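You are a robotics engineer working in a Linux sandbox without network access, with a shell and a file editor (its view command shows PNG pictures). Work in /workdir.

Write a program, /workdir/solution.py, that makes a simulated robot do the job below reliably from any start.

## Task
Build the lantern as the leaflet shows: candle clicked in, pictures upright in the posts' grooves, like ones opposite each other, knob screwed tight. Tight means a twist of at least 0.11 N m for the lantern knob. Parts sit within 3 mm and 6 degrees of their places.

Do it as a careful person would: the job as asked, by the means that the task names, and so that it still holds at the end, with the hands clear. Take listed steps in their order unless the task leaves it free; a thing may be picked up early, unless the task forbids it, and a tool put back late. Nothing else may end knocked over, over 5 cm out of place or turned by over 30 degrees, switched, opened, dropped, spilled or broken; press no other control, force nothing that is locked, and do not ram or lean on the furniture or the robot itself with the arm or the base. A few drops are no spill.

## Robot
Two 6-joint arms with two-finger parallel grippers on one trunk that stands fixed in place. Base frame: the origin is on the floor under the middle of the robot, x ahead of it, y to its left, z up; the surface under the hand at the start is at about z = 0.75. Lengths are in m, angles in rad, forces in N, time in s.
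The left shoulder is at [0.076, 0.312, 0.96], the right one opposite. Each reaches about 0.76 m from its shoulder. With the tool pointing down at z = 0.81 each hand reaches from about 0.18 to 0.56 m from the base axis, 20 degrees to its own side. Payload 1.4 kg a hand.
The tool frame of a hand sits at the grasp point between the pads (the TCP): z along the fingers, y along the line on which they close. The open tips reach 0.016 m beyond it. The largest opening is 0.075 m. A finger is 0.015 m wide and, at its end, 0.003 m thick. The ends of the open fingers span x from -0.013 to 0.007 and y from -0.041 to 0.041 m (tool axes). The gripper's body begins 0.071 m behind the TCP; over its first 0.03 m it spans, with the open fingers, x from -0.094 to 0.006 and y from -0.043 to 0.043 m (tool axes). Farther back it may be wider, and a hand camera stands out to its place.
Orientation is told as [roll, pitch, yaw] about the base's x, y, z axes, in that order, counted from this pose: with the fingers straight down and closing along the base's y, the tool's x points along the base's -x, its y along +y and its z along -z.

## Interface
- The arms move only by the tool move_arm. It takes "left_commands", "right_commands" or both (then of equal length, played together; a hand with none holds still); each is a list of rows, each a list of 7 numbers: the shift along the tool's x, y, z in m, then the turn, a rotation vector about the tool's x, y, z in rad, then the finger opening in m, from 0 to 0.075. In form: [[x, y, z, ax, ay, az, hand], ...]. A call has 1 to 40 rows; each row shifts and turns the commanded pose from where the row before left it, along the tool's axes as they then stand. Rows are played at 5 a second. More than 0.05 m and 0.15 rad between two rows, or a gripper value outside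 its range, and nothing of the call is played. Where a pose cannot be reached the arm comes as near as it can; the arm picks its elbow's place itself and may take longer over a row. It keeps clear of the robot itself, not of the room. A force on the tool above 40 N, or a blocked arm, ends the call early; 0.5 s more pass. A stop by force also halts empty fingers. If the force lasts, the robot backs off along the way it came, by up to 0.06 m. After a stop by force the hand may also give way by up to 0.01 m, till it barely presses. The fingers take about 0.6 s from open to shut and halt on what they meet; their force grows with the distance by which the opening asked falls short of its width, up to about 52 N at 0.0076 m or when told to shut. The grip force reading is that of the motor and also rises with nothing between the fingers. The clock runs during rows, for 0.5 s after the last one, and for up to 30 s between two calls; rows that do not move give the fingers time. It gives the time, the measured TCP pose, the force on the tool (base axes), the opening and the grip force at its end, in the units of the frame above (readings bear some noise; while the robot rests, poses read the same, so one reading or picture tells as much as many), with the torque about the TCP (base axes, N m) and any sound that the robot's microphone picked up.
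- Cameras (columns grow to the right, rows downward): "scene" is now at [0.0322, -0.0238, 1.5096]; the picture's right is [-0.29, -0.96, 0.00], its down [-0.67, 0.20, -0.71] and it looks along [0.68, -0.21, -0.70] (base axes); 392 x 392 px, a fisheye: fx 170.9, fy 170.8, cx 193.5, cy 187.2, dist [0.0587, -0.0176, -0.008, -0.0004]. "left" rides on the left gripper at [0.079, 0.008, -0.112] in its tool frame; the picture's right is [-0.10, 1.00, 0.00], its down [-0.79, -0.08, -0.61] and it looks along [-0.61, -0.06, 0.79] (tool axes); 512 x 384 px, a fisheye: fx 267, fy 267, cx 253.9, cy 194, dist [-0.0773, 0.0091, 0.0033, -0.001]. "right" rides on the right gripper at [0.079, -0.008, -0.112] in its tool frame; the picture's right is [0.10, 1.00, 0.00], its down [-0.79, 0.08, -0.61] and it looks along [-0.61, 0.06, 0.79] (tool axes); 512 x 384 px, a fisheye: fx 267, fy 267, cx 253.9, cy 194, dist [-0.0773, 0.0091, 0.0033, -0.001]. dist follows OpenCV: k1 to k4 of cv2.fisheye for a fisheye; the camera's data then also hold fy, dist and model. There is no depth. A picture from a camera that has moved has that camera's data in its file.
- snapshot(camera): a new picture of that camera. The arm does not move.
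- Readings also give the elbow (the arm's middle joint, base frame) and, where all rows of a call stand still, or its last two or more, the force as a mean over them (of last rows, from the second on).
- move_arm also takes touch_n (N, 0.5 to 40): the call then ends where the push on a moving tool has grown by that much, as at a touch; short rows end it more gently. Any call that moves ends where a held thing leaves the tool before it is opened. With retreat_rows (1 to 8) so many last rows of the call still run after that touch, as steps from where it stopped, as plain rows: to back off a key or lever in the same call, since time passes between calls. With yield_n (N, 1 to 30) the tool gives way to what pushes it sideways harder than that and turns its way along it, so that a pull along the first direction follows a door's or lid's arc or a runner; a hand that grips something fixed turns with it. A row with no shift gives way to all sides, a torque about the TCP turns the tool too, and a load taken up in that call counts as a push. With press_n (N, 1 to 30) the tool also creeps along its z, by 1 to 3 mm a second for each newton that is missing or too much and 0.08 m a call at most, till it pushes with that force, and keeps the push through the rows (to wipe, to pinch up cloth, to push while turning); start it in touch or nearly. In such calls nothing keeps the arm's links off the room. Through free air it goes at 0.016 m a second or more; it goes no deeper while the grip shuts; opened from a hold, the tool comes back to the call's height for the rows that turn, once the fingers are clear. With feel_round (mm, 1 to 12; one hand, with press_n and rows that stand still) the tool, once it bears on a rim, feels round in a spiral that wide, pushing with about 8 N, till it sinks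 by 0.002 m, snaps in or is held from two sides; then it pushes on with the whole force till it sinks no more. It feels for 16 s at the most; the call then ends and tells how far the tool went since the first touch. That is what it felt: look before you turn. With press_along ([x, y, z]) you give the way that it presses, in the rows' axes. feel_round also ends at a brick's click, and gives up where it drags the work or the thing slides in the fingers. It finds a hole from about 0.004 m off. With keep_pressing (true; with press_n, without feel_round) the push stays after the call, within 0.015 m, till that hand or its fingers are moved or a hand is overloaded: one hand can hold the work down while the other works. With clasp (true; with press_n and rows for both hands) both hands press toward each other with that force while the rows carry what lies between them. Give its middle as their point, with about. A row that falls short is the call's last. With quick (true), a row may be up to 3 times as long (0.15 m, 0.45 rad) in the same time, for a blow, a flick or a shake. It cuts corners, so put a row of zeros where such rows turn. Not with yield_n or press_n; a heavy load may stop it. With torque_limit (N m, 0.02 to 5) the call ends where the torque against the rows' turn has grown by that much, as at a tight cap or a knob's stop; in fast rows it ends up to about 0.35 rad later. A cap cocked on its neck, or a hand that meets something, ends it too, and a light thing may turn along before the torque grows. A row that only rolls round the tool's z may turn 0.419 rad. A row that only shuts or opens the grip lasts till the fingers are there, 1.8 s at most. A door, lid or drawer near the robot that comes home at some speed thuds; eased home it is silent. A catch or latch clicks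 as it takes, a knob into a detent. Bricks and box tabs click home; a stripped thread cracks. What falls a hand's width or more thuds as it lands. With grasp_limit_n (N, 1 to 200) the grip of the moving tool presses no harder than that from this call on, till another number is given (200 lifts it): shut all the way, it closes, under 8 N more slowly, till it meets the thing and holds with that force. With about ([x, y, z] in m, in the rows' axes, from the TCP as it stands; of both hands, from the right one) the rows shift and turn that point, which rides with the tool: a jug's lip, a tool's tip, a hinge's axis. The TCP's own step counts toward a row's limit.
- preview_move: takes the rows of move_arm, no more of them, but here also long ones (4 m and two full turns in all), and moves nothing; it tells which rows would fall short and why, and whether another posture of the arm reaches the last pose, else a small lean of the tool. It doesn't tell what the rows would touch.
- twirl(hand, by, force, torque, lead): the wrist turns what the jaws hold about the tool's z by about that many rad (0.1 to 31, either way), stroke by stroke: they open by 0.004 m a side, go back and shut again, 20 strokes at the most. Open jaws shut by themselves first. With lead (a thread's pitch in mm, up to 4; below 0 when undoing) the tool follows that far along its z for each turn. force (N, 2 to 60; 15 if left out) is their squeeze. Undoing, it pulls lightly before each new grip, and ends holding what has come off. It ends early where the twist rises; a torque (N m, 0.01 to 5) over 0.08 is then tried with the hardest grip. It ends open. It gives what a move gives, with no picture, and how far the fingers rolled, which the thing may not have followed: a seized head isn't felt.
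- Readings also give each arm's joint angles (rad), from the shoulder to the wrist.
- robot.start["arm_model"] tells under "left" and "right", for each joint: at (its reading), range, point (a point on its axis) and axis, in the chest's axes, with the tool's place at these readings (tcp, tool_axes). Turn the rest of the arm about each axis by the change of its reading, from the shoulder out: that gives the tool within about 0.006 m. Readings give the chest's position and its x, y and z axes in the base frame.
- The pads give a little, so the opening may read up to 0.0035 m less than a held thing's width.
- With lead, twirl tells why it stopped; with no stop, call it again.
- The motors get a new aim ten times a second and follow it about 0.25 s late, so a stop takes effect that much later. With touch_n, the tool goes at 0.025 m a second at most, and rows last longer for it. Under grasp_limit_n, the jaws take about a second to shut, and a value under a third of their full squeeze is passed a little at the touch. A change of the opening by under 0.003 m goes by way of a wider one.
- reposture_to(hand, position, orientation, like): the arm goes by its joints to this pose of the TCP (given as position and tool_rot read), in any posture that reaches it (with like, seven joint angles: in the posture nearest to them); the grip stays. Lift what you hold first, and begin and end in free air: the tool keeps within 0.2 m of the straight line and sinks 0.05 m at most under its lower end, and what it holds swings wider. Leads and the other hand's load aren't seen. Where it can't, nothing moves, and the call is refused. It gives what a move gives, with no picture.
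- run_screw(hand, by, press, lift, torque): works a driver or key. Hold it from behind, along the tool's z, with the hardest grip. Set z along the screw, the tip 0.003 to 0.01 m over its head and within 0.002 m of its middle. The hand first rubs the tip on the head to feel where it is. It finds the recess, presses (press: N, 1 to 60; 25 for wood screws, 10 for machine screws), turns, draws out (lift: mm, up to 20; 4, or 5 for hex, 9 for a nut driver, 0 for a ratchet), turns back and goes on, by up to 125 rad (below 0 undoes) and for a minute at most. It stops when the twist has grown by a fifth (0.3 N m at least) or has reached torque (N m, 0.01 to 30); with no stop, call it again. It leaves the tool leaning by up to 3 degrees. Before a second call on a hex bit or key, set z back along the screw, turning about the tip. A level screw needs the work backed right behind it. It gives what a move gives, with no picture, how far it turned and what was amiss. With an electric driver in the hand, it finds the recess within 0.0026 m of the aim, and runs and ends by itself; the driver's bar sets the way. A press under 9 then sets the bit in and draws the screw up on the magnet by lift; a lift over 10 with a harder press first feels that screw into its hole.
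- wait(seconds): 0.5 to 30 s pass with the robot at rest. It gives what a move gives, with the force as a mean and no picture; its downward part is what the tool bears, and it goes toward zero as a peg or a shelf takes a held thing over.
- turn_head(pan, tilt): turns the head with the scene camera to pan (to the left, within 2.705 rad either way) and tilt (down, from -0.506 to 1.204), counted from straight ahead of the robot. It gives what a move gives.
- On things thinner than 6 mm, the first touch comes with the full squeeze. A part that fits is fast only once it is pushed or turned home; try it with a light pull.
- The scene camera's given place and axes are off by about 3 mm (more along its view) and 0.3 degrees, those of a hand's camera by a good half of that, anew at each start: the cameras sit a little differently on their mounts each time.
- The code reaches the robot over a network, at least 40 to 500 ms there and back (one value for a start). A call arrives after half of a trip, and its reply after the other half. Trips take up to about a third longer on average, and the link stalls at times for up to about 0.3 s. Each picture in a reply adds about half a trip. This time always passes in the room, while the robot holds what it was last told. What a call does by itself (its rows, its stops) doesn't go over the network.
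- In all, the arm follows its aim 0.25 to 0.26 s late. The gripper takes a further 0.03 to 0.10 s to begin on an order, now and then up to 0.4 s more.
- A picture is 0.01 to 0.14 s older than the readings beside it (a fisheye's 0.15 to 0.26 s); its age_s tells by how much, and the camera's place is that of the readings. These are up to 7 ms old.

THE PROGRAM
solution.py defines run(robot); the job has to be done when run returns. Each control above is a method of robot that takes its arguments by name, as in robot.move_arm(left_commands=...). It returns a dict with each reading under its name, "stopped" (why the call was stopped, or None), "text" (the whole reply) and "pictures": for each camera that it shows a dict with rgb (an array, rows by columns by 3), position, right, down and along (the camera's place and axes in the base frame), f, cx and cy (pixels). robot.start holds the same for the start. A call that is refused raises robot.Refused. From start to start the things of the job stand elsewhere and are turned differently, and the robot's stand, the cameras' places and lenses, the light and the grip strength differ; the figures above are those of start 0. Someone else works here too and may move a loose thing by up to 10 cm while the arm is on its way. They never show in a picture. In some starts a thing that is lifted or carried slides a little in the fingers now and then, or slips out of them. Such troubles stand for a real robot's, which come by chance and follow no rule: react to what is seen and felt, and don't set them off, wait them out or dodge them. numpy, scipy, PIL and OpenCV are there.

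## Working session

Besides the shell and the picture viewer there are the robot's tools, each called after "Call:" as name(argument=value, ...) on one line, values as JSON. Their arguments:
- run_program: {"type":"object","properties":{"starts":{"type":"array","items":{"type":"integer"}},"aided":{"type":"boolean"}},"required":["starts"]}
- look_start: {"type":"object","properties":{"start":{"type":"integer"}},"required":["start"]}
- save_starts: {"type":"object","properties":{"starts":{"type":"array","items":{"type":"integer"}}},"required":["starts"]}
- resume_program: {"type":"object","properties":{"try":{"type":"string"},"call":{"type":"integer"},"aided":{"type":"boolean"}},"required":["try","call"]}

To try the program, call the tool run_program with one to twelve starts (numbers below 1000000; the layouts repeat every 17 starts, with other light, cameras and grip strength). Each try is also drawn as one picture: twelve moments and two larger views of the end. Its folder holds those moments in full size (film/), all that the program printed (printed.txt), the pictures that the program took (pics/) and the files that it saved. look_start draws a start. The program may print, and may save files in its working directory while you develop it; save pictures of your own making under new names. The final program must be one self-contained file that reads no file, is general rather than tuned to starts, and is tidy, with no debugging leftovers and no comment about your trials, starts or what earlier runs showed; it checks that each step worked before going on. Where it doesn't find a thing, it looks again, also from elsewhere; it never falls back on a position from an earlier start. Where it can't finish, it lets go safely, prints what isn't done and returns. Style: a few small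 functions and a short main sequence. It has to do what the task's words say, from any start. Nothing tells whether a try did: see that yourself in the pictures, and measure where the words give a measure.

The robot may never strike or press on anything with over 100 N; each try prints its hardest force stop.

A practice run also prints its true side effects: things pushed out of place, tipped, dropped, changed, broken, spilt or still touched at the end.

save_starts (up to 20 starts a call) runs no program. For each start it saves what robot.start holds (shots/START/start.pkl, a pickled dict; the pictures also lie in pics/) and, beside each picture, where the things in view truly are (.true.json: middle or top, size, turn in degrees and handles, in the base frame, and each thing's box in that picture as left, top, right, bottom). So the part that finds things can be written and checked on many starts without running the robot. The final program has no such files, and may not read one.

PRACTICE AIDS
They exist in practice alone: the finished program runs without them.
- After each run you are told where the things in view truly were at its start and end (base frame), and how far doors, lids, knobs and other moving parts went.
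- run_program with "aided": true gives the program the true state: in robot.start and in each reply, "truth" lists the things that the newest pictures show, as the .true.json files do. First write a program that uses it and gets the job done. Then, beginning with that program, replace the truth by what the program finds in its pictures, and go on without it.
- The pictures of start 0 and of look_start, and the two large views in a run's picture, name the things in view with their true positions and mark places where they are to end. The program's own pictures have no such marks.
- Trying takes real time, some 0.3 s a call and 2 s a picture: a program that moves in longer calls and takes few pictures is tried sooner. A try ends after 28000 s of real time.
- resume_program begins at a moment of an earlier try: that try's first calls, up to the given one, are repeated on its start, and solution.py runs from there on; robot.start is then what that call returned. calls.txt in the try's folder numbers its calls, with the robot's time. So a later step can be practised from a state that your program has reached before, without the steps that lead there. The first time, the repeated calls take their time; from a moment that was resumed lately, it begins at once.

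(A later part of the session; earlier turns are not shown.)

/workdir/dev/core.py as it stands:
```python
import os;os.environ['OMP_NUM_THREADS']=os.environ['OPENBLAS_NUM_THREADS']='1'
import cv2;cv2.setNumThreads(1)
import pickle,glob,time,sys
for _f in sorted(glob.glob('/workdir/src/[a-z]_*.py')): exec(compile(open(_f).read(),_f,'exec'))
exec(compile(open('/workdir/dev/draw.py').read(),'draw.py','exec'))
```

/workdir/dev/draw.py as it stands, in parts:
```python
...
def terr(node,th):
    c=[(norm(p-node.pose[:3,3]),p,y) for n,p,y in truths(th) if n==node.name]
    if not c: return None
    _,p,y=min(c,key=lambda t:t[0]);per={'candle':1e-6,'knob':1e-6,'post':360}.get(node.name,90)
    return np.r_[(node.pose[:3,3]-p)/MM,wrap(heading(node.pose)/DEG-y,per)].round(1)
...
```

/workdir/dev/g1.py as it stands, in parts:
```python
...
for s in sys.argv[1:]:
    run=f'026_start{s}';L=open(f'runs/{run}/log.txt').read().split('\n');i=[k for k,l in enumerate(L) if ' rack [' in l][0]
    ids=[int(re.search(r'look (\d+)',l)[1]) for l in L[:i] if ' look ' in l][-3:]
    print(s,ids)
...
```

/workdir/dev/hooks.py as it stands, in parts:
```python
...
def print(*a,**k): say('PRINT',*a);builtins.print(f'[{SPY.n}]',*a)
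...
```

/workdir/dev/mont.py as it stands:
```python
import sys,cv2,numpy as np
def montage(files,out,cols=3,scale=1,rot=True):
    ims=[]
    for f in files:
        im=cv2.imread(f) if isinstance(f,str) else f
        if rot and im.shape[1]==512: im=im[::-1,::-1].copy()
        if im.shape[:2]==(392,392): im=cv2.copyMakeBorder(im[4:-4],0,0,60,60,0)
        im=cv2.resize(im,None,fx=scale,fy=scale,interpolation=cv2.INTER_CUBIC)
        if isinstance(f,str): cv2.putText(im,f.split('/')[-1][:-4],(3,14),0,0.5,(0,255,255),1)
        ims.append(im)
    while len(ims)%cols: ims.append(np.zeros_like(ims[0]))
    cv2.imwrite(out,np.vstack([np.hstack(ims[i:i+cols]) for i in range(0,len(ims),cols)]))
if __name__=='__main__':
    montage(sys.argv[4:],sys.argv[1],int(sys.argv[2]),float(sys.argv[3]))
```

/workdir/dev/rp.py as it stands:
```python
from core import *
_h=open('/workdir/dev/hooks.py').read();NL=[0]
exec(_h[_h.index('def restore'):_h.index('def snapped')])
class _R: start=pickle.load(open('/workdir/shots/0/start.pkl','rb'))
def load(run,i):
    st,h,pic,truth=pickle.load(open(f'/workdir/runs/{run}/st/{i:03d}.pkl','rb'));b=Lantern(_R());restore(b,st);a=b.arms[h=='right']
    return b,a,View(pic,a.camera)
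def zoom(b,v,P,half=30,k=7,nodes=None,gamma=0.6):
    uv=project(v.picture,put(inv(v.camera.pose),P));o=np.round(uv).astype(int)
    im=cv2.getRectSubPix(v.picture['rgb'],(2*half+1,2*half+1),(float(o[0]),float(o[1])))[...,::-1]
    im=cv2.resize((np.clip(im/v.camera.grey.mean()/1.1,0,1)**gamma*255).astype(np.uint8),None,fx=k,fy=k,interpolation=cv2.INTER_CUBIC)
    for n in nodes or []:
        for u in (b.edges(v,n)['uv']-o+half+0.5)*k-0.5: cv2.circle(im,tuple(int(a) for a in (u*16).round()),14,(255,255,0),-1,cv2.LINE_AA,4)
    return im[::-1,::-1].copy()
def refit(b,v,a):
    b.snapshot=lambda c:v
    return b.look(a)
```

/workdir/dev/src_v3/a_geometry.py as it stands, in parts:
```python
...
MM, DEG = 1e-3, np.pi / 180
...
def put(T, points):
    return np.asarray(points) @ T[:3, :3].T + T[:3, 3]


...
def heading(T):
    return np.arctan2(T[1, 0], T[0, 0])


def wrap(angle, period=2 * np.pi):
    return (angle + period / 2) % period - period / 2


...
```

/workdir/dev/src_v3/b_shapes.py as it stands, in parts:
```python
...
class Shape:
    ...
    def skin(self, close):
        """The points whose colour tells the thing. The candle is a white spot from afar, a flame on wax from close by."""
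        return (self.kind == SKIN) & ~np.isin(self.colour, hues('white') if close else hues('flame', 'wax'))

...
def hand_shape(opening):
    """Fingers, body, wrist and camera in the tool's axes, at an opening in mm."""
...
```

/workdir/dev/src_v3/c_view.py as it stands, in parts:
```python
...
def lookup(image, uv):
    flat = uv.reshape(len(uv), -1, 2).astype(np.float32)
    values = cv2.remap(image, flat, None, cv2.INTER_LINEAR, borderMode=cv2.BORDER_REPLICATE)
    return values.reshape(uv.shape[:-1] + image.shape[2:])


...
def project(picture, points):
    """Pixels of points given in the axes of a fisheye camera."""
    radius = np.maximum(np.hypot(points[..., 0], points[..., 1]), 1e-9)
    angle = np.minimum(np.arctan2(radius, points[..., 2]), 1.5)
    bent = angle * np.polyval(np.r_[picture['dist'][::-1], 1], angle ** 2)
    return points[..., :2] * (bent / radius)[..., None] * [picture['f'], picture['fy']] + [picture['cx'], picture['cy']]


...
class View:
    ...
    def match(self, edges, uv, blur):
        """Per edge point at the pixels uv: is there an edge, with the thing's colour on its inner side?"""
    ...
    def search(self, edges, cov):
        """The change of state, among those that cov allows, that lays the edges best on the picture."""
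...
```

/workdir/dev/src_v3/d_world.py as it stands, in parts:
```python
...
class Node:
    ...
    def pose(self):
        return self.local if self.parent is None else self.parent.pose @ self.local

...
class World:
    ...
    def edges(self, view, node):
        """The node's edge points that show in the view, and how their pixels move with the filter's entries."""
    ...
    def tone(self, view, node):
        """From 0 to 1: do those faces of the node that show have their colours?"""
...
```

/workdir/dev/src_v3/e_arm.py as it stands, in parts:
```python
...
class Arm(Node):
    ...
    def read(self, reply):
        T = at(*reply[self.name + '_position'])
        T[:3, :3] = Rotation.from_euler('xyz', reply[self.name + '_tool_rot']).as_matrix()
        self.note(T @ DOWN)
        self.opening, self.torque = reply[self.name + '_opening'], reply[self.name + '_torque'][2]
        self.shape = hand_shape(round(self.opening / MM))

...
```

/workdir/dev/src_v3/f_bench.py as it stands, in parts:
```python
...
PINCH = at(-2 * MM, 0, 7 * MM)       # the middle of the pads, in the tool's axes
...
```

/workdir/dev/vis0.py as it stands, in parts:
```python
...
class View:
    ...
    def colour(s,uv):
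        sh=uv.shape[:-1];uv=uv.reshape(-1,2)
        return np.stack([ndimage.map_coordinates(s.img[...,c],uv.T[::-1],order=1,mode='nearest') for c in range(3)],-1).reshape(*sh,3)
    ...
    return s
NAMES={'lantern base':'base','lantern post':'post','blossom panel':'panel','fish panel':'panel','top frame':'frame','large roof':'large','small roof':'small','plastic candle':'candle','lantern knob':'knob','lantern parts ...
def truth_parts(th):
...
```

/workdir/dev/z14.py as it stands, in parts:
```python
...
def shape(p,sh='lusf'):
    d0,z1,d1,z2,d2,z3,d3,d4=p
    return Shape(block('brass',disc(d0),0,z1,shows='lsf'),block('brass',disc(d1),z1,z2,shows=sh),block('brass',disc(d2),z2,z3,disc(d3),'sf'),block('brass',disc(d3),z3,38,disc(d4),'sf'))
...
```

```bash
cd /workdir/runs; grep -v 'spot' 026_start19/log.txt | cut -c1-230 | sed -n '12,60p'; echo; grep -v 'spot' 026_start25/log.txt | cut -c1-170 | sed -n '22,62p'
```

```text
[32 77s] look 7 right bas0.84 lar1.09 top0.83 sma0.80 can0.73
[32 77s] locate knob True
[35 83s] look 8 right bas0.89 lar1.09 top0.83 pos1.02 kno1.02 can0.71
[35 83s] STEP place_base
[35 83s] TAKE base [0.349, -0.16, 0.751]
[40 97s] look 9 right bas0.93 lar1.00 top0.89 rac0.59 pos0.84 pos0.96 fis1.15 fis1.06 blo0.58 can0.71
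[42 100s] look 10 right bas0.92 lar0.96 top0.94 rac0.58 pos0.84 pos0.95 fis1.16 fis0.97 blo0.64 can0.72
[46 105s] look 11 right bas0.92 bas0.92 lar0.96 top0.95 rac0.54 pos0.85 pos0.98 fis1.18 fis1.09 blo0.62 can0.71
[46 105s] took base right 0.0397 tilt 19
[49 111s] look 12 right bas0.87 bas0.87 rac0.63 pos0.96 can0.72
[56 120s] look 13 right bas0.89 rac0.57 pos0.98 pos0.90 fis0.64 blo0.62 can0.70
[56 120s] STEP insert_candle
[56 120s] TAKE candle [0.519, -0.115, 0.751]
[59 126s] look 14 right lar0.94 rac0.49 pos1.14 pos1.01 pos1.07 fis0.83 blo0.66 can0.52
[61 128s] look 15 right rac0.52 pos1.01 pos1.02 pos1.07 fis0.84 blo0.71 can0.59
[69 140s] look 16 right rac0.58 pos0.00! pos1.04 pos1.05 fis0.00! fis0.85 blo0.70 can0.61 can0.61
[69 140s] took candle right 0.032 tilt 29
[73 151s] look 17 left bas0.86 rac0.57 pos0.69 pos0.93 pos0.65 pos0.94 fis1.04 fis0.98 blo0.76 blo0.80
[73 151s] watch 0.313
[76 157s] look 18 right bas0.86 rac0.63 pos0.96 can0.85 can0.85
[79 161s] look 19 left bas0.82 rac0.58 pos0.71 pos0.94 pos0.64 pos0.95 fis1.05 fis1.00 blo0.80 blo0.82 can1.02 can1.01
[80 161s] look 20 right bas0.86 rac0.62 pos0.93 can0.81 can0.81
[84 167s] look 21 left bas0.83 rac0.58 pos0.71 pos0.94 pos0.65 pos0.95 fis1.04 fis0.99 blo0.80 blo0.81 can1.02 can1.02
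[85 167s] look 22 right bas0.86 rac0.62 pos0.93 can0.84 can0.83
[87 170s] look 23 left bas0.83 rac0.58 pos0.71 pos0.93 pos0.66 pos0.95 fis1.05 fis0.99 blo0.81 blo0.81 can1.03 can1.02
[88 170s] look 24 right bas0.87 rac0.62 pos0.94 can0.81 can0.80
[88 170s] aligned [-1.07 -0.95 -0.53  0.37 -0.23  0.04]
[90 174s]   pressed 1 [-0.12 -0.48  4.35  0.6  -0.39 -0.21] [0.3, 2.2, 0.6]
[90 174s]   START candle 0 True [-0.12 -0.48  4.35  0.6  -0.39 -0.21] 
[92 176s]    SOUND heard: snap
[92 176s]    STOP move_arm None right hand out of reach, approached as far as the arm can: row 5 (row 5: the arm would meet the robot's body; short by 0.015 m and 0.052 rad) heard: snap
[93 177s] PRINT the right arm was stopped: out of reach
[98 181s] look 25 left bas0.58! rac0.58 pos0.72 pos0.93 pos0.68 pos0.95 fis1.03 fis0.97 blo0.77 blo0.83 can0.74 can0.76
[98 181s] locate base True
[103 198s] look 26 left bas0.05! top0.27! rac0.57 pos0.91 kno1.15
[111 223s] look 27 left lar0.94 top0.28! sma0.93 kno1.09
[114 233s] look 28 left 
[117 237s] look 29 left rac0.83 blo0.73
[120 243s] look 30 left bas0.16! rac0.78 pos1.02 pos1.03 pos0.98 fis0.93 blo0.67
[124 255s] look 31 left lar1.02 top0.41! pos1.18
[127 258s] look 32 left lar1.02 top0.31! kno1.11
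[130 268s] look 33 left 
[133 273s] look 34 left rac0.67 pos1.05 pos0.96 pos0.90 fis0.78 fis0.83 blo0.74
[136 279s] look 35 left bas0.02! rac0.77 pos0.97 pos0.86 pos0.97 fis0.70 fis0.88 blo0.72 blo0.47
[139 288s] look 36 left bas0.03! top0.20! rac0.59 pos0.81 pos0.66 pos0.99 kno1.13
[142 293s] look 37 left lar0.96 top0.25! kno1.07
[145 297s] look 38 left bas0.75 lar0.98 top0.26! sma0.91 kno1.16
[148 309s] watch 1.012
[148 309s] PRINT the right arm does not reach far enough

[56 119s] look 13 left bas0.86 lar0.95 top0.85 rac0.51 pos0.69 pos0.84 pos1.12 pos1.04 fis0.78 blo1.08 can0.71
[56 119s] STEP insert_candle
[56 119s] TAKE candle [0.598, 0.056, 0.749]
[59 126s] look 14 left lar0.98 rac0.59 pos0.78 pos0.88 blo0.57 can0.58
[61 129s] look 15 left lar0.92 rac0.61 pos0.89 pos0.94 blo0.54 can0.59
[69 144s] look 16 left bas0.00! lar0.89 rac0.55 pos0.84 pos0.99 blo0.58 can0.70 can0.69
[69 144s] took candle left 0.0325 tilt 29
[72 150s] look 17 right bas0.76 lar1.04 top0.88 pos0.76 pos0.79
[72 150s] watch 0.31
[75 159s] look 18 left bas0.79 lar0.92 top0.88 rac0.52 pos0.70 pos0.87 pos0.96 pos1.04 can0.92 can0.92
[80 168s] look 19 right bas0.74 lar1.03 top0.88 pos0.78 can1.01 can0.99
[81 168s] look 20 left bas0.76 lar0.97 top0.87 rac0.51 pos0.71 pos0.89 pos0.99 pos1.03 can0.90 can0.89
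[84 174s] look 21 right bas0.74 lar1.02 top0.88 pos0.76 can1.02 can1.00
[85 174s] look 22 left bas0.75 lar0.93 top0.88 rac0.52 pos0.72 pos0.88 pos1.02 pos1.04 can0.89 can0.89
[85 174s] aligned [ 0.24  0.15  0.6  -0.01  0.16 -0.28]
[87 179s]   pressed 1 [ 0.29  1.53  4.38 -0.01  0.22 -0.2 ] [0.6, 0.0, 2.3]
[87 179s]   START candle 0 True [ 0.29  1.53  4.38 -0.01  0.22 -0.2 ] 
[89 182s]   pressed 1 [-5.22  1.35 -3.39  0.09  1.08  0.03] [0.5, 0.5, 20.4]
[90 184s]   HOME False [ 0.98  1.15  1.53 -0.26 -0.07  0.3 ]
[93 187s] look 23 left bas0.76 lar0.91 top0.87 rac0.52 pos0.73 pos0.89 pos1.02 pos1.02 can0.92 can0.92
[96 191s] look 24 right bas0.75 lar1.03 top0.88 pos0.76 can1.00 can0.98
[97 191s] look 25 left bas0.75 lar0.92 top0.87 rac0.52 pos0.71 pos0.88 pos1.02 pos1.01 can0.88 can0.88
[97 191s] aligned [ 0.67 -0.15  1.04 -0.21  0.04 -0.28]
[99 196s]   pressed 1 [-0.01  0.74  4.64 -0.39 -0.09  0.15] [1.6, -0.7, 2.3]
[99 196s]   START candle 1 True [-0.01  0.74  4.64 -0.39 -0.09  0.15] 
[101 199s]   pressed 1 [-4.92  2.17 -3.34 -0.04  1.09 -0.01] [-0.3, 0.4, 19.7]
[102 201s]   HOME False [ 0.96  0.91  1.77 -0.39 -0.11  0.15]
[105 204s] look 26 left bas0.75 lar0.94 top0.87 rac0.51 pos0.72 pos0.88 pos1.02 pos1.02 can0.89 can0.89
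[107 206s] look 27 right bas0.75 lar1.01 top0.87 pos0.79 can1.05 can1.03
[108 206s] look 28 left bas0.76 lar0.91 top0.87 rac0.52 pos0.69 pos0.89 pos1.01 pos1.02 can0.89 can0.89
[108 206s] aligned [ 0.45  0.89  3.07 -0.27  0.    0.08]
[110 212s]   pressed 1 [ 0.16  1.7   4.11 -0.26  0.2   0.14] [-0.9, -0.8, 2.1]
[110 212s]   START candle 2 True [ 0.16  1.7   4.11 -0.26  0.2   0.14] 
[112 215s]   pressed 1 [-5.94  2.77 -4.44 -0.05  1.17 -0.03] [0.6, -0.5, 18.9]
[113 217s]   HOME False [ 1.14  2.07  1.31 -0.27 -0.18  0.27]
[118 223s] look 29 right bas0.77 lar1.07 top0.97 pos0.90 can0.93 can0.93
[118 223s] watch 0.311
[119 223s] look 30 left bas0.76 lar0.97 top0.85 rac0.52 pos0.69 pos0.88 pos1.00 pos1.01 can0.89 can0.88
[122 228s] look 31 right bas0.76 lar1.05 top0.98 pos0.92 can0.97 can0.94
[123 228s] look 32 left bas0.75 lar0.90 top0.85 rac0.53 pos0.68 pos0.88 pos0.99 pos1.02 can0.89 can0.89
[127 236s] look 33 right bas0.76 lar1.04 top0.97 pos0.93 can1.03 can1.03
```

```bash
cd /workdir/runs; grep -h SOUND 026_start*/log.txt | sed 's/.*SOUND//' | sort | uniq -c; grep -A1 'START candle' 026_start25/log.txt | grep 'pressed\|STOP' | cut -c1-120 | awk 'NR%4==1' | head -20; grep SLID 026_start25/log.txt | head -5; for s in 17 18 19 20 21 22 23 26 27 28; do echo $s $(grep -A3 'START candle . True' 026_start$s/log.txt | grep pressed | cut -c12-120); done; grep 'took candle' 026_start*/log.txt
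```

```text
      1  heard: pop
     10  heard: snap
[89 182s]   pressed 1 [-5.22  1.35 -3.39  0.09  1.08  0.03] [0.5, 0.5, 20.4]
[148 268s]   pressed 1 [-5.    0.53 -3.37  0.23  1.14 -0.1 ] [-0.4, 1.7, 19.7]
[212 365s]   pressed 1 [-4.    1.82 -2.56  0.09  1.12 -0.13] [-2.7, 2.5, 21.0]
[271 453s]   pressed 1 [-4.94  1.55 -2.91  0.5   1.07 -0.21] [-1.9, 0.6, 20.7]
[336 551s]   pressed 1 [-4.24  1.3  -2.93  0.25  0.84 -0.13] [0.6, 1.0, 19.1]
[407 658s]   pressed 1 [-3.45  1.04 -2.33  0.07  0.97 -0.03] [-1.1, 0.5, 20.0]
[477 765s]   pressed 1 [-5.6   0.35 -3.74  0.07  1.18 -0.  ] [1.0, 0.0, 19.5]
[536 853s]   pressed 1 [-4.04  2.14 -3.29  0.07  0.83 -0.21] [-0.4, -0.8, 19.2]
[603 954s]   pressed 1 [-4.85  1.87 -3.97  0.24  1.22 -0.16] [0.3, -0.9, 19.3]
[668 1052s]   pressed 1 [-4.2   0.89 -3.03  0.24  0.97 -0.1 ] [0.3, 0.0, 19.3]
[747 1172s]   pressed 1 [-3.96 -0.56 -2.87  0.12  0.71 -0.34] [0.1, 1.1, 21.2]
[815 1275s]   pressed 1 [-4.96  1.95 -3.67  0.19  0.83  0.03] [-0.6, 0.0, 20.2]
[888 1384s]   pressed 1 [-4.43  1.66 -3.53  0.28  1.01 -0.28] [1.1, -0.2, 18.3]
[951 1479s]   pressed 1 [-4.92  1.34 -2.73  0.17  1.   -0.05] [0.9, -0.2, 19.8]
[1026 1591s]   pressed 1 [-3.97  2.03 -2.78  0.16  0.78 -0.03] [-0.3, 0.3, 20.3]
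[1101 1703s]   pressed 1 [-5.68  0.74 -3.61  0.32  1.27 -0.21] [0.1, 0.7, 20.6]
[1190 1842s]   pressed 1 [-3.56  0.43 -2.79  0.25  0.88 -0.38] [-0.3, 1.2, 19.9]
17 pressed 1 [-3.74 3.42 -4.19 0.62 0.87 -0.42] [-1.6, 0.8, 20.7]
18 pressed 1 [ 0.15 4.72 -2.86 1. 0.01 -0.19] [0.2, -1.2, 18.6]
19
20 pressed 1 [-5.91 0.3 -3.57 0.07 1.35 -0.2 ] [-0.9, 1.0, 21.1]
21 pressed 1 [-3.6 -4.75 -3.09 -0.94 0.74 0.11] [-1.4, -1.3, 19.4]
22 pressed 1 [-1.73 1.09 -1.49 0.47 0.47 0.02] [1.9, -0.2, 19.7]
23 pressed 1 [-7.5 5.04 -6.07 1. 1.52 -0. ] [-0.1, -1.4, 18.7]
26 pressed 1 [-2.44 2.98 -4.86 0.44 0.76 0.02] [0.3, -0.6, 18.3]
27 pressed 1 [-7.74 4.56 -5.11 0.84 1.46 -0.44] [-0.5, -2.0, 18.5]
28 pressed 1 [-6.75 -0.21 -5.71 -0.28 1.64 -0.05] [-0.2, -0.7, 19.1]
026_start17/log.txt:[67 136s] took candle left 0.0321 tilt 31
026_start18/log.txt:[68 169s] took candle left 0.0321 tilt 20
026_start19/log.txt:[69 140s] took candle right 0.032 tilt 29
026_start20/log.txt:[69 161s] took candle left 0.0321 tilt 28
026_start21/log.txt:[67 159s] took candle right 0.0322 tilt 30
026_start22/log.txt:[90 205s] took candle right 0.0323 tilt 10
026_start23/log.txt:[64 150s] took candle left 0.0325 tilt 26
026_start23/log.txt:[108 226s] took candle left 0.0319 tilt 29
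026_start25/log.txt:[69 144s] took candle left 0.0325 tilt 29
026_start26/log.txt:[86 181s] took candle left 0.0324 tilt 21
026_start27/log.txt:[97 205s] took candle left 0.032 tilt 23
026_start28/log.txt:[68 166s] took candle left 0.0324 tilt 32
```

```bash
cd /workdir; python3 dev/mont.py dev/a.png 2 0.7 runs/026_start25/ov/021.jpg runs/026_start25/ov/022.jpg runs/026_start24/ov/014.jpg runs/026_start24/ov/015.jpg; grep -v 'spot' runs/026_start24/log.txt | cut -c1-170 | sed -n '21,36p'
```

```text
[47 112s] look 12 left bas0.84 bas0.85 lar0.86 top0.94 rac0.75 can0.93
[54 123s] look 13 left bas0.85 lar0.94 top0.92 rac0.83 pos0.88
[54 123s] STEP insert_candle
[54 123s] TAKE candle [0.299, 0.068, 0.755]
[57 133s] look 14 left bas0.94 lar0.88 rac0.78 pos0.97 pos1.02 can0.58
[59 136s] look 15 left bas0.96 lar0.97 top0.91 rac0.82 pos1.02 pos1.04 can0.32!
[59 136s] PRINT the candle is not where it was
[59 136s] locate candle True
[63 148s] look 16 left bas0.84 rac0.62 pos0.58! fis0.74 fis0.95 blo0.77 blo0.73 can0.69
[63 148s] TAKE candle [0.299, 0.068, 0.754]
[66 159s] look 17 left bas0.92 lar1.20 top0.94 rac0.76 pos0.81 pos0.87 blo0.26! can0.68
[68 162s] look 18 left bas0.95 lar0.92 top0.93 rac0.76 pos0.82 pos0.99 blo0.30! can0.27!
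[68 162s] PRINT the candle is not where it was
[68 162s] locate candle True
[72 174s] look 19 left bas0.84 rac0.65 pos0.62 fis0.82 fis0.98 blo0.77 blo0.71 can0.69
[72 174s] TAKE candle [0.299, 0.069, 0.754]
```

View /workdir/dev/a.png

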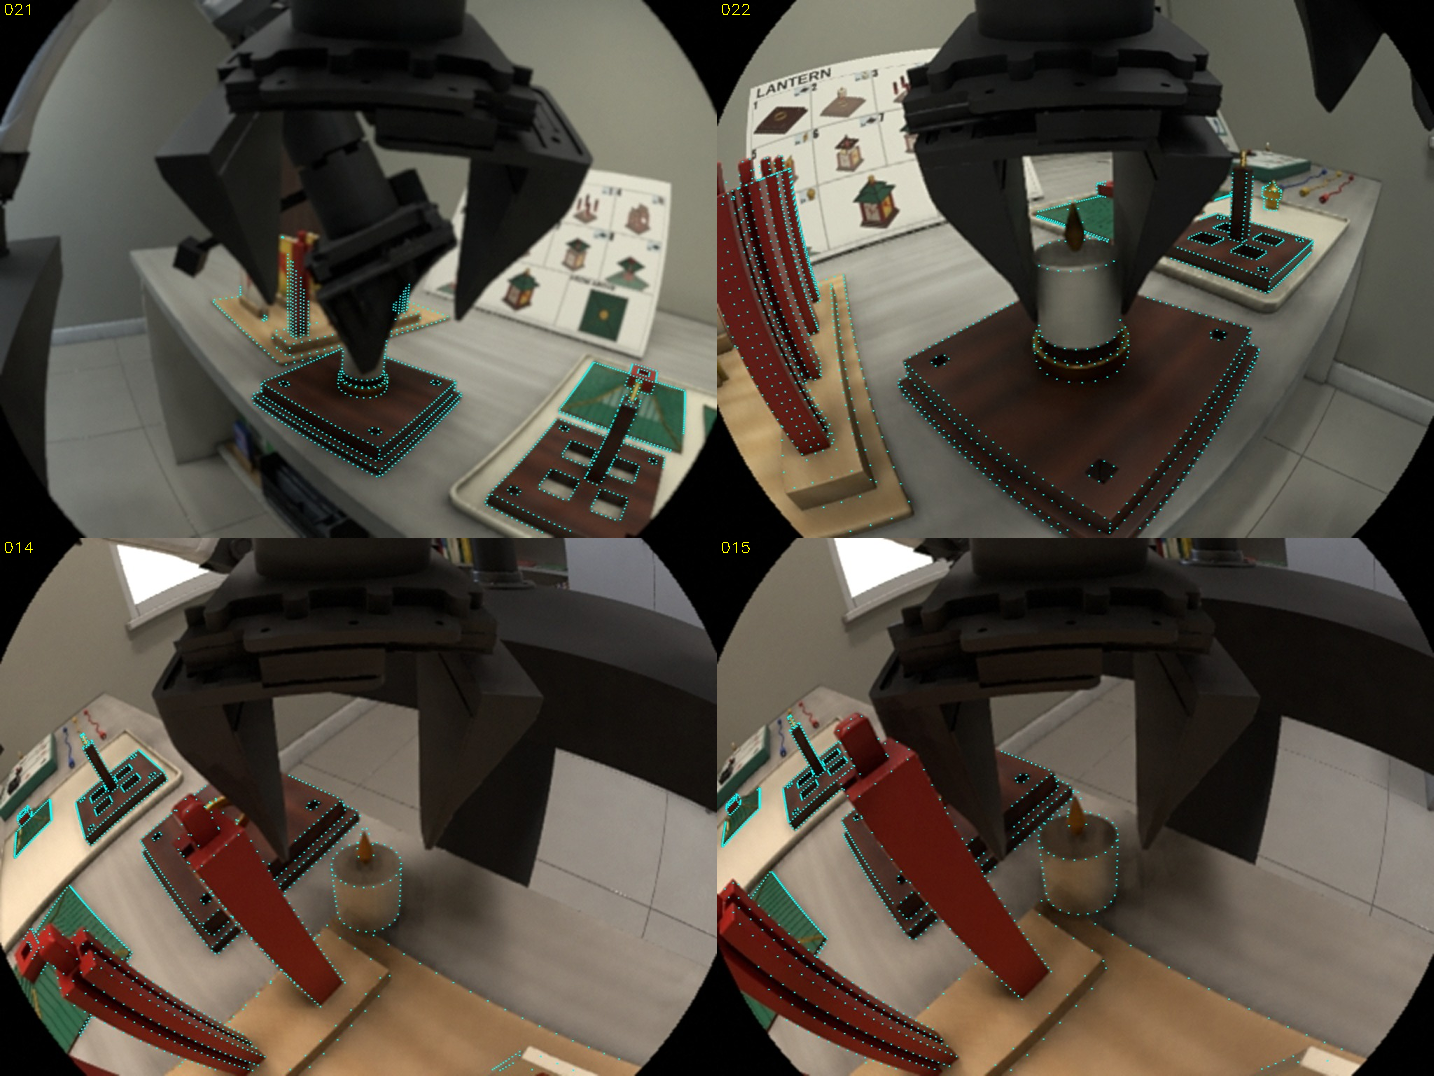

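```bash
cd /workdir; cat > dev/g2.py <<'EOF'
from rp import *
import re
for s in (17,18,20,21,22,25,26,27,28):
    run=f'026_start{s}';L=open(f'runs/{run}/log.txt').read().split('\n');i=[k for k,l in enumerate(L) if 'START candle' in l][0]
    k=[int(re.search(r'look (\d+)',l)[1]) for l in L[:i] if ' look ' in l][-1]
    b,a,v=load(run,k);c=b.candle;h=c.parent
    P=put(inv(c.local),hand_shape(32).points)/MM;r=norm(P[:,:2],axis=1)
    print(s,'lowest tip',P[:,2].min().round(1),P[P[:,2].argmin()].round(1),'pinch',(put(inv(c.local),PINCH[:3,3])/MM).round(1))
for k in (14,15,17,18):
    b,a,v=load('026_start24',k);c=b.candle;refit(b,v,a);e=b.edges(v,c)
    uv=project(v.picture,put(inv(v.camera.pose)@c.pose,c.shape.points[c.shape.skin(1)]));col=c.shape.colour[c.shape.skin(1)]
    print(k,b.tone(v,c),v.match(e,e['uv'][None],1).mean(),[np.median(lookup(v.log,uv[col==q])@np.array([[1,-1,0],[0,-1,1],[0,1,0]]).T,axis=0) for q in np.unique(col)])
EOF
python3 dev/g2.py; grep -B6 -A3 'force on the tool' runs/026_start25/log.txt | grep -v look | cut -c1-150 | head -12;  grep -B12 -A6 'pop' runs/026_start23/log.txt | cut -c1-150
```

```text
17 lowest tip 13.7 [-14.2 -11.9  13.7] pinch [-2.6  1.5 25.4]
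18 lowest tip 11.5 [-17.2   4.9  11.5] pinch [ 0.2 -0.6 22.3]
20 lowest tip 10.8 [  2.5 -17.2  10.8] pinch [ 0.5  0.3 22.6]
21 lowest tip 11.6 [-14.3  10.3  11.6] pinch [-0.  -0.1 23.3]
22 lowest tip 11.9 [-15.2  11.4  11.9] pinch [-0.6 -0.3 21.9]
25 lowest tip 8.1 [ -9.5 -15.6   8.1] pinch [-1.8  0.4 19.8]
26 lowest tip 12.6 [-17.1  -5.2  12.6] pinch [ 0.5 -0.9 23.6]
27 lowest tip 10.7 [13.1 12.4 10.7] pinch [ 0.2 -0.1 22. ]
28 lowest tip 11.7 [  4.6 -17.   11.7] pinch [ 2.4  0.5 23.5]
14 1.0 0.58304834 [array([ 0.3313, -0.4795, -0.8092]), array([ 0.0947, -0.1381, -0.6501])]
15 0.5565851 0.55549395 [array([ 0.3161, -0.5574, -0.9685]), array([ 0.1281, -0.1772, -1.0068])]
17 0.9689034 0.6967897 [array([ 0.3525, -0.5204, -0.873 ]), array([ 0.1022, -0.1343, -0.6602])]
18 0.44614187 0.61718214 [array([ 0.3261, -0.4392, -1.0257]), array([ 0.1618, -0.2305, -1.0167])]
[488 779s] aligned [ 0.32  0.74  0.97 -0.05 -0.09  0.29]
[490 785s]   pressed 1 [ 1.58  2.62  6.39 -0.11 -0.44  0.22] [-1.3, 0.4, 4.3]
[490 785s]   START candle 11 True [ 1.58  2.62  6.39 -0.11 -0.44  0.22] 
[492 788s]    STOP move_arm stopped in row 5 (left hand): the force on the tool passed its limit at 40 N (the readings are from after the stop); the c
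[493 789s] PRINT the left arm was stopped: stopped in row 5 (left hand): the force on the tool passed its limit at 40 N (the readings are from after t
[498 795s] watch 0.311
--
[701 1100s] aligned [ 0.26 -0.78 -0.29 -0.09 -0.13  0.1 ]
[703 1105s]   pressed 1 [ 0.01 -1.63  6.35 -0.09 -0.18  0.12] [-1.5, 1.4, 3.0]
[703 1105s]   START candle 12 True [ 0.01 -1.63  6.35 -0.09 -0.18  0.12] 
[705 1108s]    STOP move_arm stopped in row 5 (left hand): the force on the tool passed its limit at 40 N (the readings are from after the stop); the 
[706 1109s] PRINT the left arm was stopped: stopped in row 5 (left hand): the force on the tool passed its limit at 40 N (the readings are from after 
```

```bash
cd /workdir/runs; grep -l pop 026_start*/log.txt; grep -h -B5 -A4 'pop' 026_start*/log.txt | cut -c1-150; echo; grep -A22 -m1 'took candle' 026_start23/log.txt | cut -c1-150; echo; grep -v ' look ' 026_start22/log.txt | grep -A22 'took post' | cut -c1-130 | head -24
```

```text
026_start27/log.txt
[109 232s] aligned [ 0.29  1.16 -0.57  3.51  1.4   0.13]
[111 236s]   pressed 1 [-0.47  1.55  4.62  3.2   1.66  0.1 ] [-0.6, 1.0, 1.9]
[111 236s]   START candle 0 True [-0.47  1.55  4.62  3.2   1.66  0.1 ] 
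[112 237s]    SOUND heard: snap
[113 239s]   pressed 1 [-7.74  4.56 -5.11  0.84  1.46 -0.44] [-0.5, -2.0, 18.5]
[114 241s]    SOUND heard: pop
[114 241s]   HOME True [-1.84  0.02  0.86 -0.09  0.34 -0.15]
[118 245s] look 29 left bas0.87 top0.83 rac0.50 pos0.60! pos0.70 pos0.65 pos0.99 fis0.85 blo0.54 can0.89
[119 245s] look 30 right bas0.83 lar1.09 top0.98 can0.84
[119 245s] INSERTED candle [-0.01 -0.1  -0.24 -0.69 -0.35  0.13]

[64 150s] took candle left 0.0325 tilt 26
[68 166s] look 15 left can0.69 can0.69
[74 173s] look 16 left can0.59
[74 173s] TAKE base [0.602, -0.1, 0.749]
[77 182s] look 17 right bas0.93 lar1.03 rac0.60 pos1.02 pos1.08 pos0.97 fis0.90 fis0.78 blo0.69
[79 184s] look 18 right bas0.90 lar0.94 rac0.59 pos1.19 pos0.97 fis0.70 blo0.76
[87 196s] look 19 right bas0.84 bas0.84 lar0.00! rac0.65 pos1.34 pos0.98 blo0.78
[87 196s] took base right 0.0399 tilt 27
[90 204s] look 20 right bas0.88 bas0.88 lar0.86 top0.84 rac0.61 pos0.71 fis0.84 blo0.86
[90 204s] SLID base [ 0.36 -0.02 -0.45 -0.01 -3.33  0.03]
[97 213s] look 21 right bas0.96 lar0.98 top0.91 rac0.60 pos0.72 pos0.97 pos0.93 fis0.80 blo0.81
[97 213s] STEP insert_candle
[97 213s] TAKE candle [0.449, 0.556, 0.752]
[100 216s] look 22 left can0.58
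[102 218s] look 23 left can0.62
[108 226s] look 24 left can0.71 can0.71
[108 226s] took candle left 0.0319 tilt 29
[111 233s] look 25 right bas0.83 top0.88 pos0.88 pos1.00
[111 233s] watch 0.31
[115 249s] look 26 left bas0.87 top0.92 rac0.68 pos0.71 can0.90 can0.89
[120 256s] look 27 right bas0.81 top0.88 pos0.84 can1.10 can1.08
[121 256s] look 28 left bas0.87 top0.90 rac0.71 pos0.60! can0.87 can0.87
[125 262s] look 29 right bas0.81 top0.88 pos0.85 can1.05 can1.05

[128 280s] took post left 0.0154 tilt 34
[131 286s] watch 0.343
[138 300s] SLID post [ 0.85  0.24 -0.48  0.68 -4.03  0.7 ]
[146 310s] aligned [-1.45  0.76 -0.62 -0.    0.05 -0.58]
[148 316s]   pressed 3 [-0.41  1.25 10.29 -0.35 -0.08 -0.06] [-3.2, 6.5, 1.9]
[149 324s]   pressed 17 [ 0.97 -1.12 10.36  0.2   0.23  2.14] [2.8, -4.7, 7.9]
[149 324s]   START post 0 False [ 0.97 -1.12 10.36  0.2   0.23  2.14] 
[168 348s] aligned [-1.44 -0.41  1.81 -0.11 -0.29 -0.2 ]
[170 355s]   pressed 3 [-2.45  2.93 10.36 -0.12  0.2  -0.07] [-2.9, 4.4, 2.8]
[171 362s]   pressed 17 [ 0.12 -0.04 10.34  0.2   0.3   1.81] [1.9, -3.4, 5.5]
[171 362s]   START post 1 False [ 0.12 -0.04 10.34  0.2   0.3   1.81] 
[183 376s] aligned [-0.85  0.67  0.73  0.1   0.04 -0.08]
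[185 382s]   pressed 3 [-0.51 -0.34 10.34  0.57  0.78 -0.27] [0.2, -1.4, 5.3]
[186 390s]   pressed 17 [ 0.93 -2.63 10.08 -0.13  0.45  1.61] [1.0, -3.6, 7.7]
[186 390s]   START post 2 False [ 0.93 -2.63 10.08 -0.13  0.45  1.61] 
[191 396s] watch 0.338
[202 409s] aligned [-0.17  0.78  0.35 -0.04 -0.04  0.58]
[204 416s]   pressed 3 [-1.2   5.82 10.51  0.31  0.09  0.17] [-0.2, 1.8, 3.1]
[204 416s]   START post 3 False [-1.2   5.82 10.51  0.31  0.09  0.17] 
[207 418s] SLID post [-2.   -0.19  3.5   0.41  1.74  1.64]
[216 429s] SLID post [ 2.06  0.16 -3.09 -0.36 -3.24 -0.69]
[221 435s] aligned [ 4.2   2.27 -0.5   0.37 -2.19  0.91]
[223 442s]   pressed 3 [ 5.62  3.01  9.95  0.07 -0.91  0.51] [-3.0, 7.3, 4.2]
```

```bash
cd /workdir; cat > dev/g3.py <<'EOF'
from rp import *
import re
s=sys.argv[1];run=sys.argv[1];L=open(f'runs/{run}/log.txt').read().split('\n');n=0
for i,l in enumerate(L):
    if 'START post' in l:
        n+=1
        if not int(sys.argv[2])<=n<=int(sys.argv[3]): continue
        k=[int(re.search(r'look (\d+)',l)[1]) for l in L[:i] if ' look ' in l][-1]
        b,a,v=load(run,k);refit(b,v,a);th=pickle.load(open(f'runs/{run}/st/{k:03d}.pkl','rb'))[3]
        p=[p for p in b.posts if p.parent in b.arms][0];c=put(p.pose,[0,0,0.0615])
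        t=min([t for t in th if t['name']=='lantern post'],key=lambda t:norm(np.array(t['centre'])-c));tb=[t for t in th if t['name']=='lantern base'][0]
        print(k,l[l.index('START'):][:22],'post err',((c-t['centre'])/MM).round(1),round(wrap(heading(p.pose)/DEG-t['yaw'],90),1),'tilt',round(np.arccos(p.pose[2,2])/DEG,1),t['tilt'],'base err',terr(b.base,th))
EOF
python3 dev/g3.py 026_start22 1 10; python3 dev/g3.py 026_start27 1 12; grep 'took post\|INSERTED post' runs/026_start27/log.txt; for s in 17 18 20 21 23 26 27 28; do echo $s $(grep 'START post' runs/026_start$s/log.txt | awk '{printf "%s",substr($6,1,1)}'); done
```

```text
38 START post 0 False [ 0 post err [-1.8 -2.6 -1. ] -3.0 tilt 9.6 14 base err [-1.   1.5  0.4  0.6]
45 START post 1 False [ 0 post err [-1.6 -2.4 -0.6] -3.6 tilt 9.7 14 base err [-1.1  1.4  0.3  0.6]
50 START post 2 False [ 0 post err [-2.6 -2.3  0.5] -2.5 tilt 10.6 8 base err [-1.2  1.3  0.4  0.5]
56 START post 3 False [-1 post err [-1.7 -4.5 -2. ] -2.8 tilt 10.2 13 base err [-0.5  1.1  0.3  0.5]
63 START post 4 False [ 5 post err [-0.9 -2.9 -0.8] -1.4 tilt 10.7 14 base err [-0.6  1.3  0.3  0.5]
70 START post 5 False [ 3 post err [-1.8 -3.9  0.7] -0.5 tilt 11.0 8 base err [-0.7  0.9  0.3  0.5]
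75 START post 6 False [1. post err [-1.7 -3.2 -1.3] -1.4 tilt 8.7 13 base err [-0.7  1.1  0.3  0.6]
83 START post 7 False [-1 post err [-0.9 -1.3 -0.3] -1.9 tilt 8.1 11 base err [-0.6  2.4  0.4  0.6]
90 START post 8 False [ 1 post err [-1.1 -1.   0.1] -2.0 tilt 11.8 10 base err [-0.7  2.1  0.5  0.4]
95 START post 9 False [ 1 post err [-1.1 -1.2 -0.8] -4.7 tilt 9.6 12 base err [-0.6  1.9  0.5  0.5]
41 START post 0 False [ - post err [-7.9 -2.1  0.7] 1.1 tilt 9.6 10 base err [-8.6  1.1  2.1  0.9]
46 START post 1 True [-0. post err [-7.5 -1.9  0.7] 1.1 tilt 9.9 11 base err [-8.6  1.1  2.2  0.9]
61 START post 0 True [-0. post err [-7.4  2.7  1.6] 1.2 tilt 10.6 10 base err [-8.4  1.7  2.3  0.9]
76 START post 0 False [ 3 post err [-8.2 -3.   3.1] -0.3 tilt 9.8 10 base err [-8.6  1.4  2.4  1. ]
83 START post 1 False [ 6 post err [-8.7 -2.6  2.4] 0.2 tilt 9.5 10 base err [-8.8  1.1  2.5  0.1]
86 START post 2 False [ 2 post err [-8.  -3.3  3.5] 0.0 tilt 9.5 11 base err [-9.5  1.   2.6  0.3]
94 START post 3 False [ 2 post err [-7.3 -2.   2.1] -0.1 tilt 9.8 12 base err [-9.   1.4  2.5 -0. ]
101 START post 4 False [ 2 post err [-8.1 -2.5  2.8] 0.1 tilt 10.0 12 base err [-9.2  0.9  2.5  0.1]
106 START post 5 False [ 2 post err [-7.7 -2.3  2.9] 0.3 tilt 9.0 12 base err [-9.1  0.7  2.5  0.2]
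113 START post 6 False [-3 post err [-7.8 -2.3  2.4] 0.1 tilt 10.6 12 base err [-9.2  0.4  2.5  0.2]
122 START post 7 False [ 2 post err [-8.4 -4.   1.9] 0.5 tilt 10.4 11 base err [-9.6 -0.   2.6  0.5]
125 START post 8 False [ 3 post err [-7.7 -2.8  2.2] 0.4 tilt 9.5 11 base err [-9.   0.3  2.7  0.5]
[130 270s] took post left 0.0153 tilt 29
[178 339s] INSERTED post [-0.47 -0.47  0.29 -0.08 -0.14 -0.36]
[189 358s] took post left 0.0156 tilt 24
[222 406s] INSERTED post [-0.23 -0.22  0.05 -0.18 -0.32 -0.53]
[231 419s] took post left 0.0151 tilt 24
[1501 2886s] INSERTED post [-0.26 -0.82 -0.55  0.48  0.27  0.09]
[1511 2904s] took post left 0.0154 tilt 23
[1535 2947s] INSERTED post [-0.24 -0.42  1.05 -0.18  0.08 -1.23]
17 TFTTT
18 TTTT
20 TTTT
21 TFTFFFTT
23 FFTTTT
26 TTTT
27 FTTFFFFFFFFFFFFFFFFFFFFFFFFFFFFFFFFFFFFFFFFFFFFFFFFFFFFFFFFFFFFFFFTT
28 FTTTT
```

```bash
cd /workdir; cat > dev/g4.py <<'EOF'
from rp import *
rows=[]
for run,ks in (('026_start22',(44,45)),('026_start27',(93,94))):
    ims=[]
    for k in ks:
        b,a,v=load(run,k);refit(b,v,a);p=[p for p in b.posts if p.parent in b.arms][0]
        P=put(p.pose,[0,0,0.03]);ims+=[zoom(b,v,P,50,4),zoom(b,v,P,50,4,[p,b.base])]
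    rows.append(np.hstack(ims))
cv2.imwrite('dev/a.png',np.vstack(rows))
EOF
python3 dev/g4.py; grep 'look 4[345] ' runs/026_start22/log.txt;  grep 'look 9[34] ' runs/026_start27/log.txt
```

```text
[163 341s] look 43 left bas0.89 lar0.97 top0.83 pos1.00 pos0.99 can0.97
[167 348s] look 44 right bas0.94 lar1.08 top0.87 sma1.03 pos0.89 pos0.84 can1.06
[168 348s] look 45 left bas0.86 lar0.98 top0.81 pos0.95 pos0.94 can0.97
[303 551s] look 93 right bas0.86 lar1.08 top0.96 pos1.02 pos1.00 pos0.75 can0.90
[304 551s] look 94 left bas0.96 lar1.04 top0.88 pos1.03 pos1.01 pos0.88 can1.21
```

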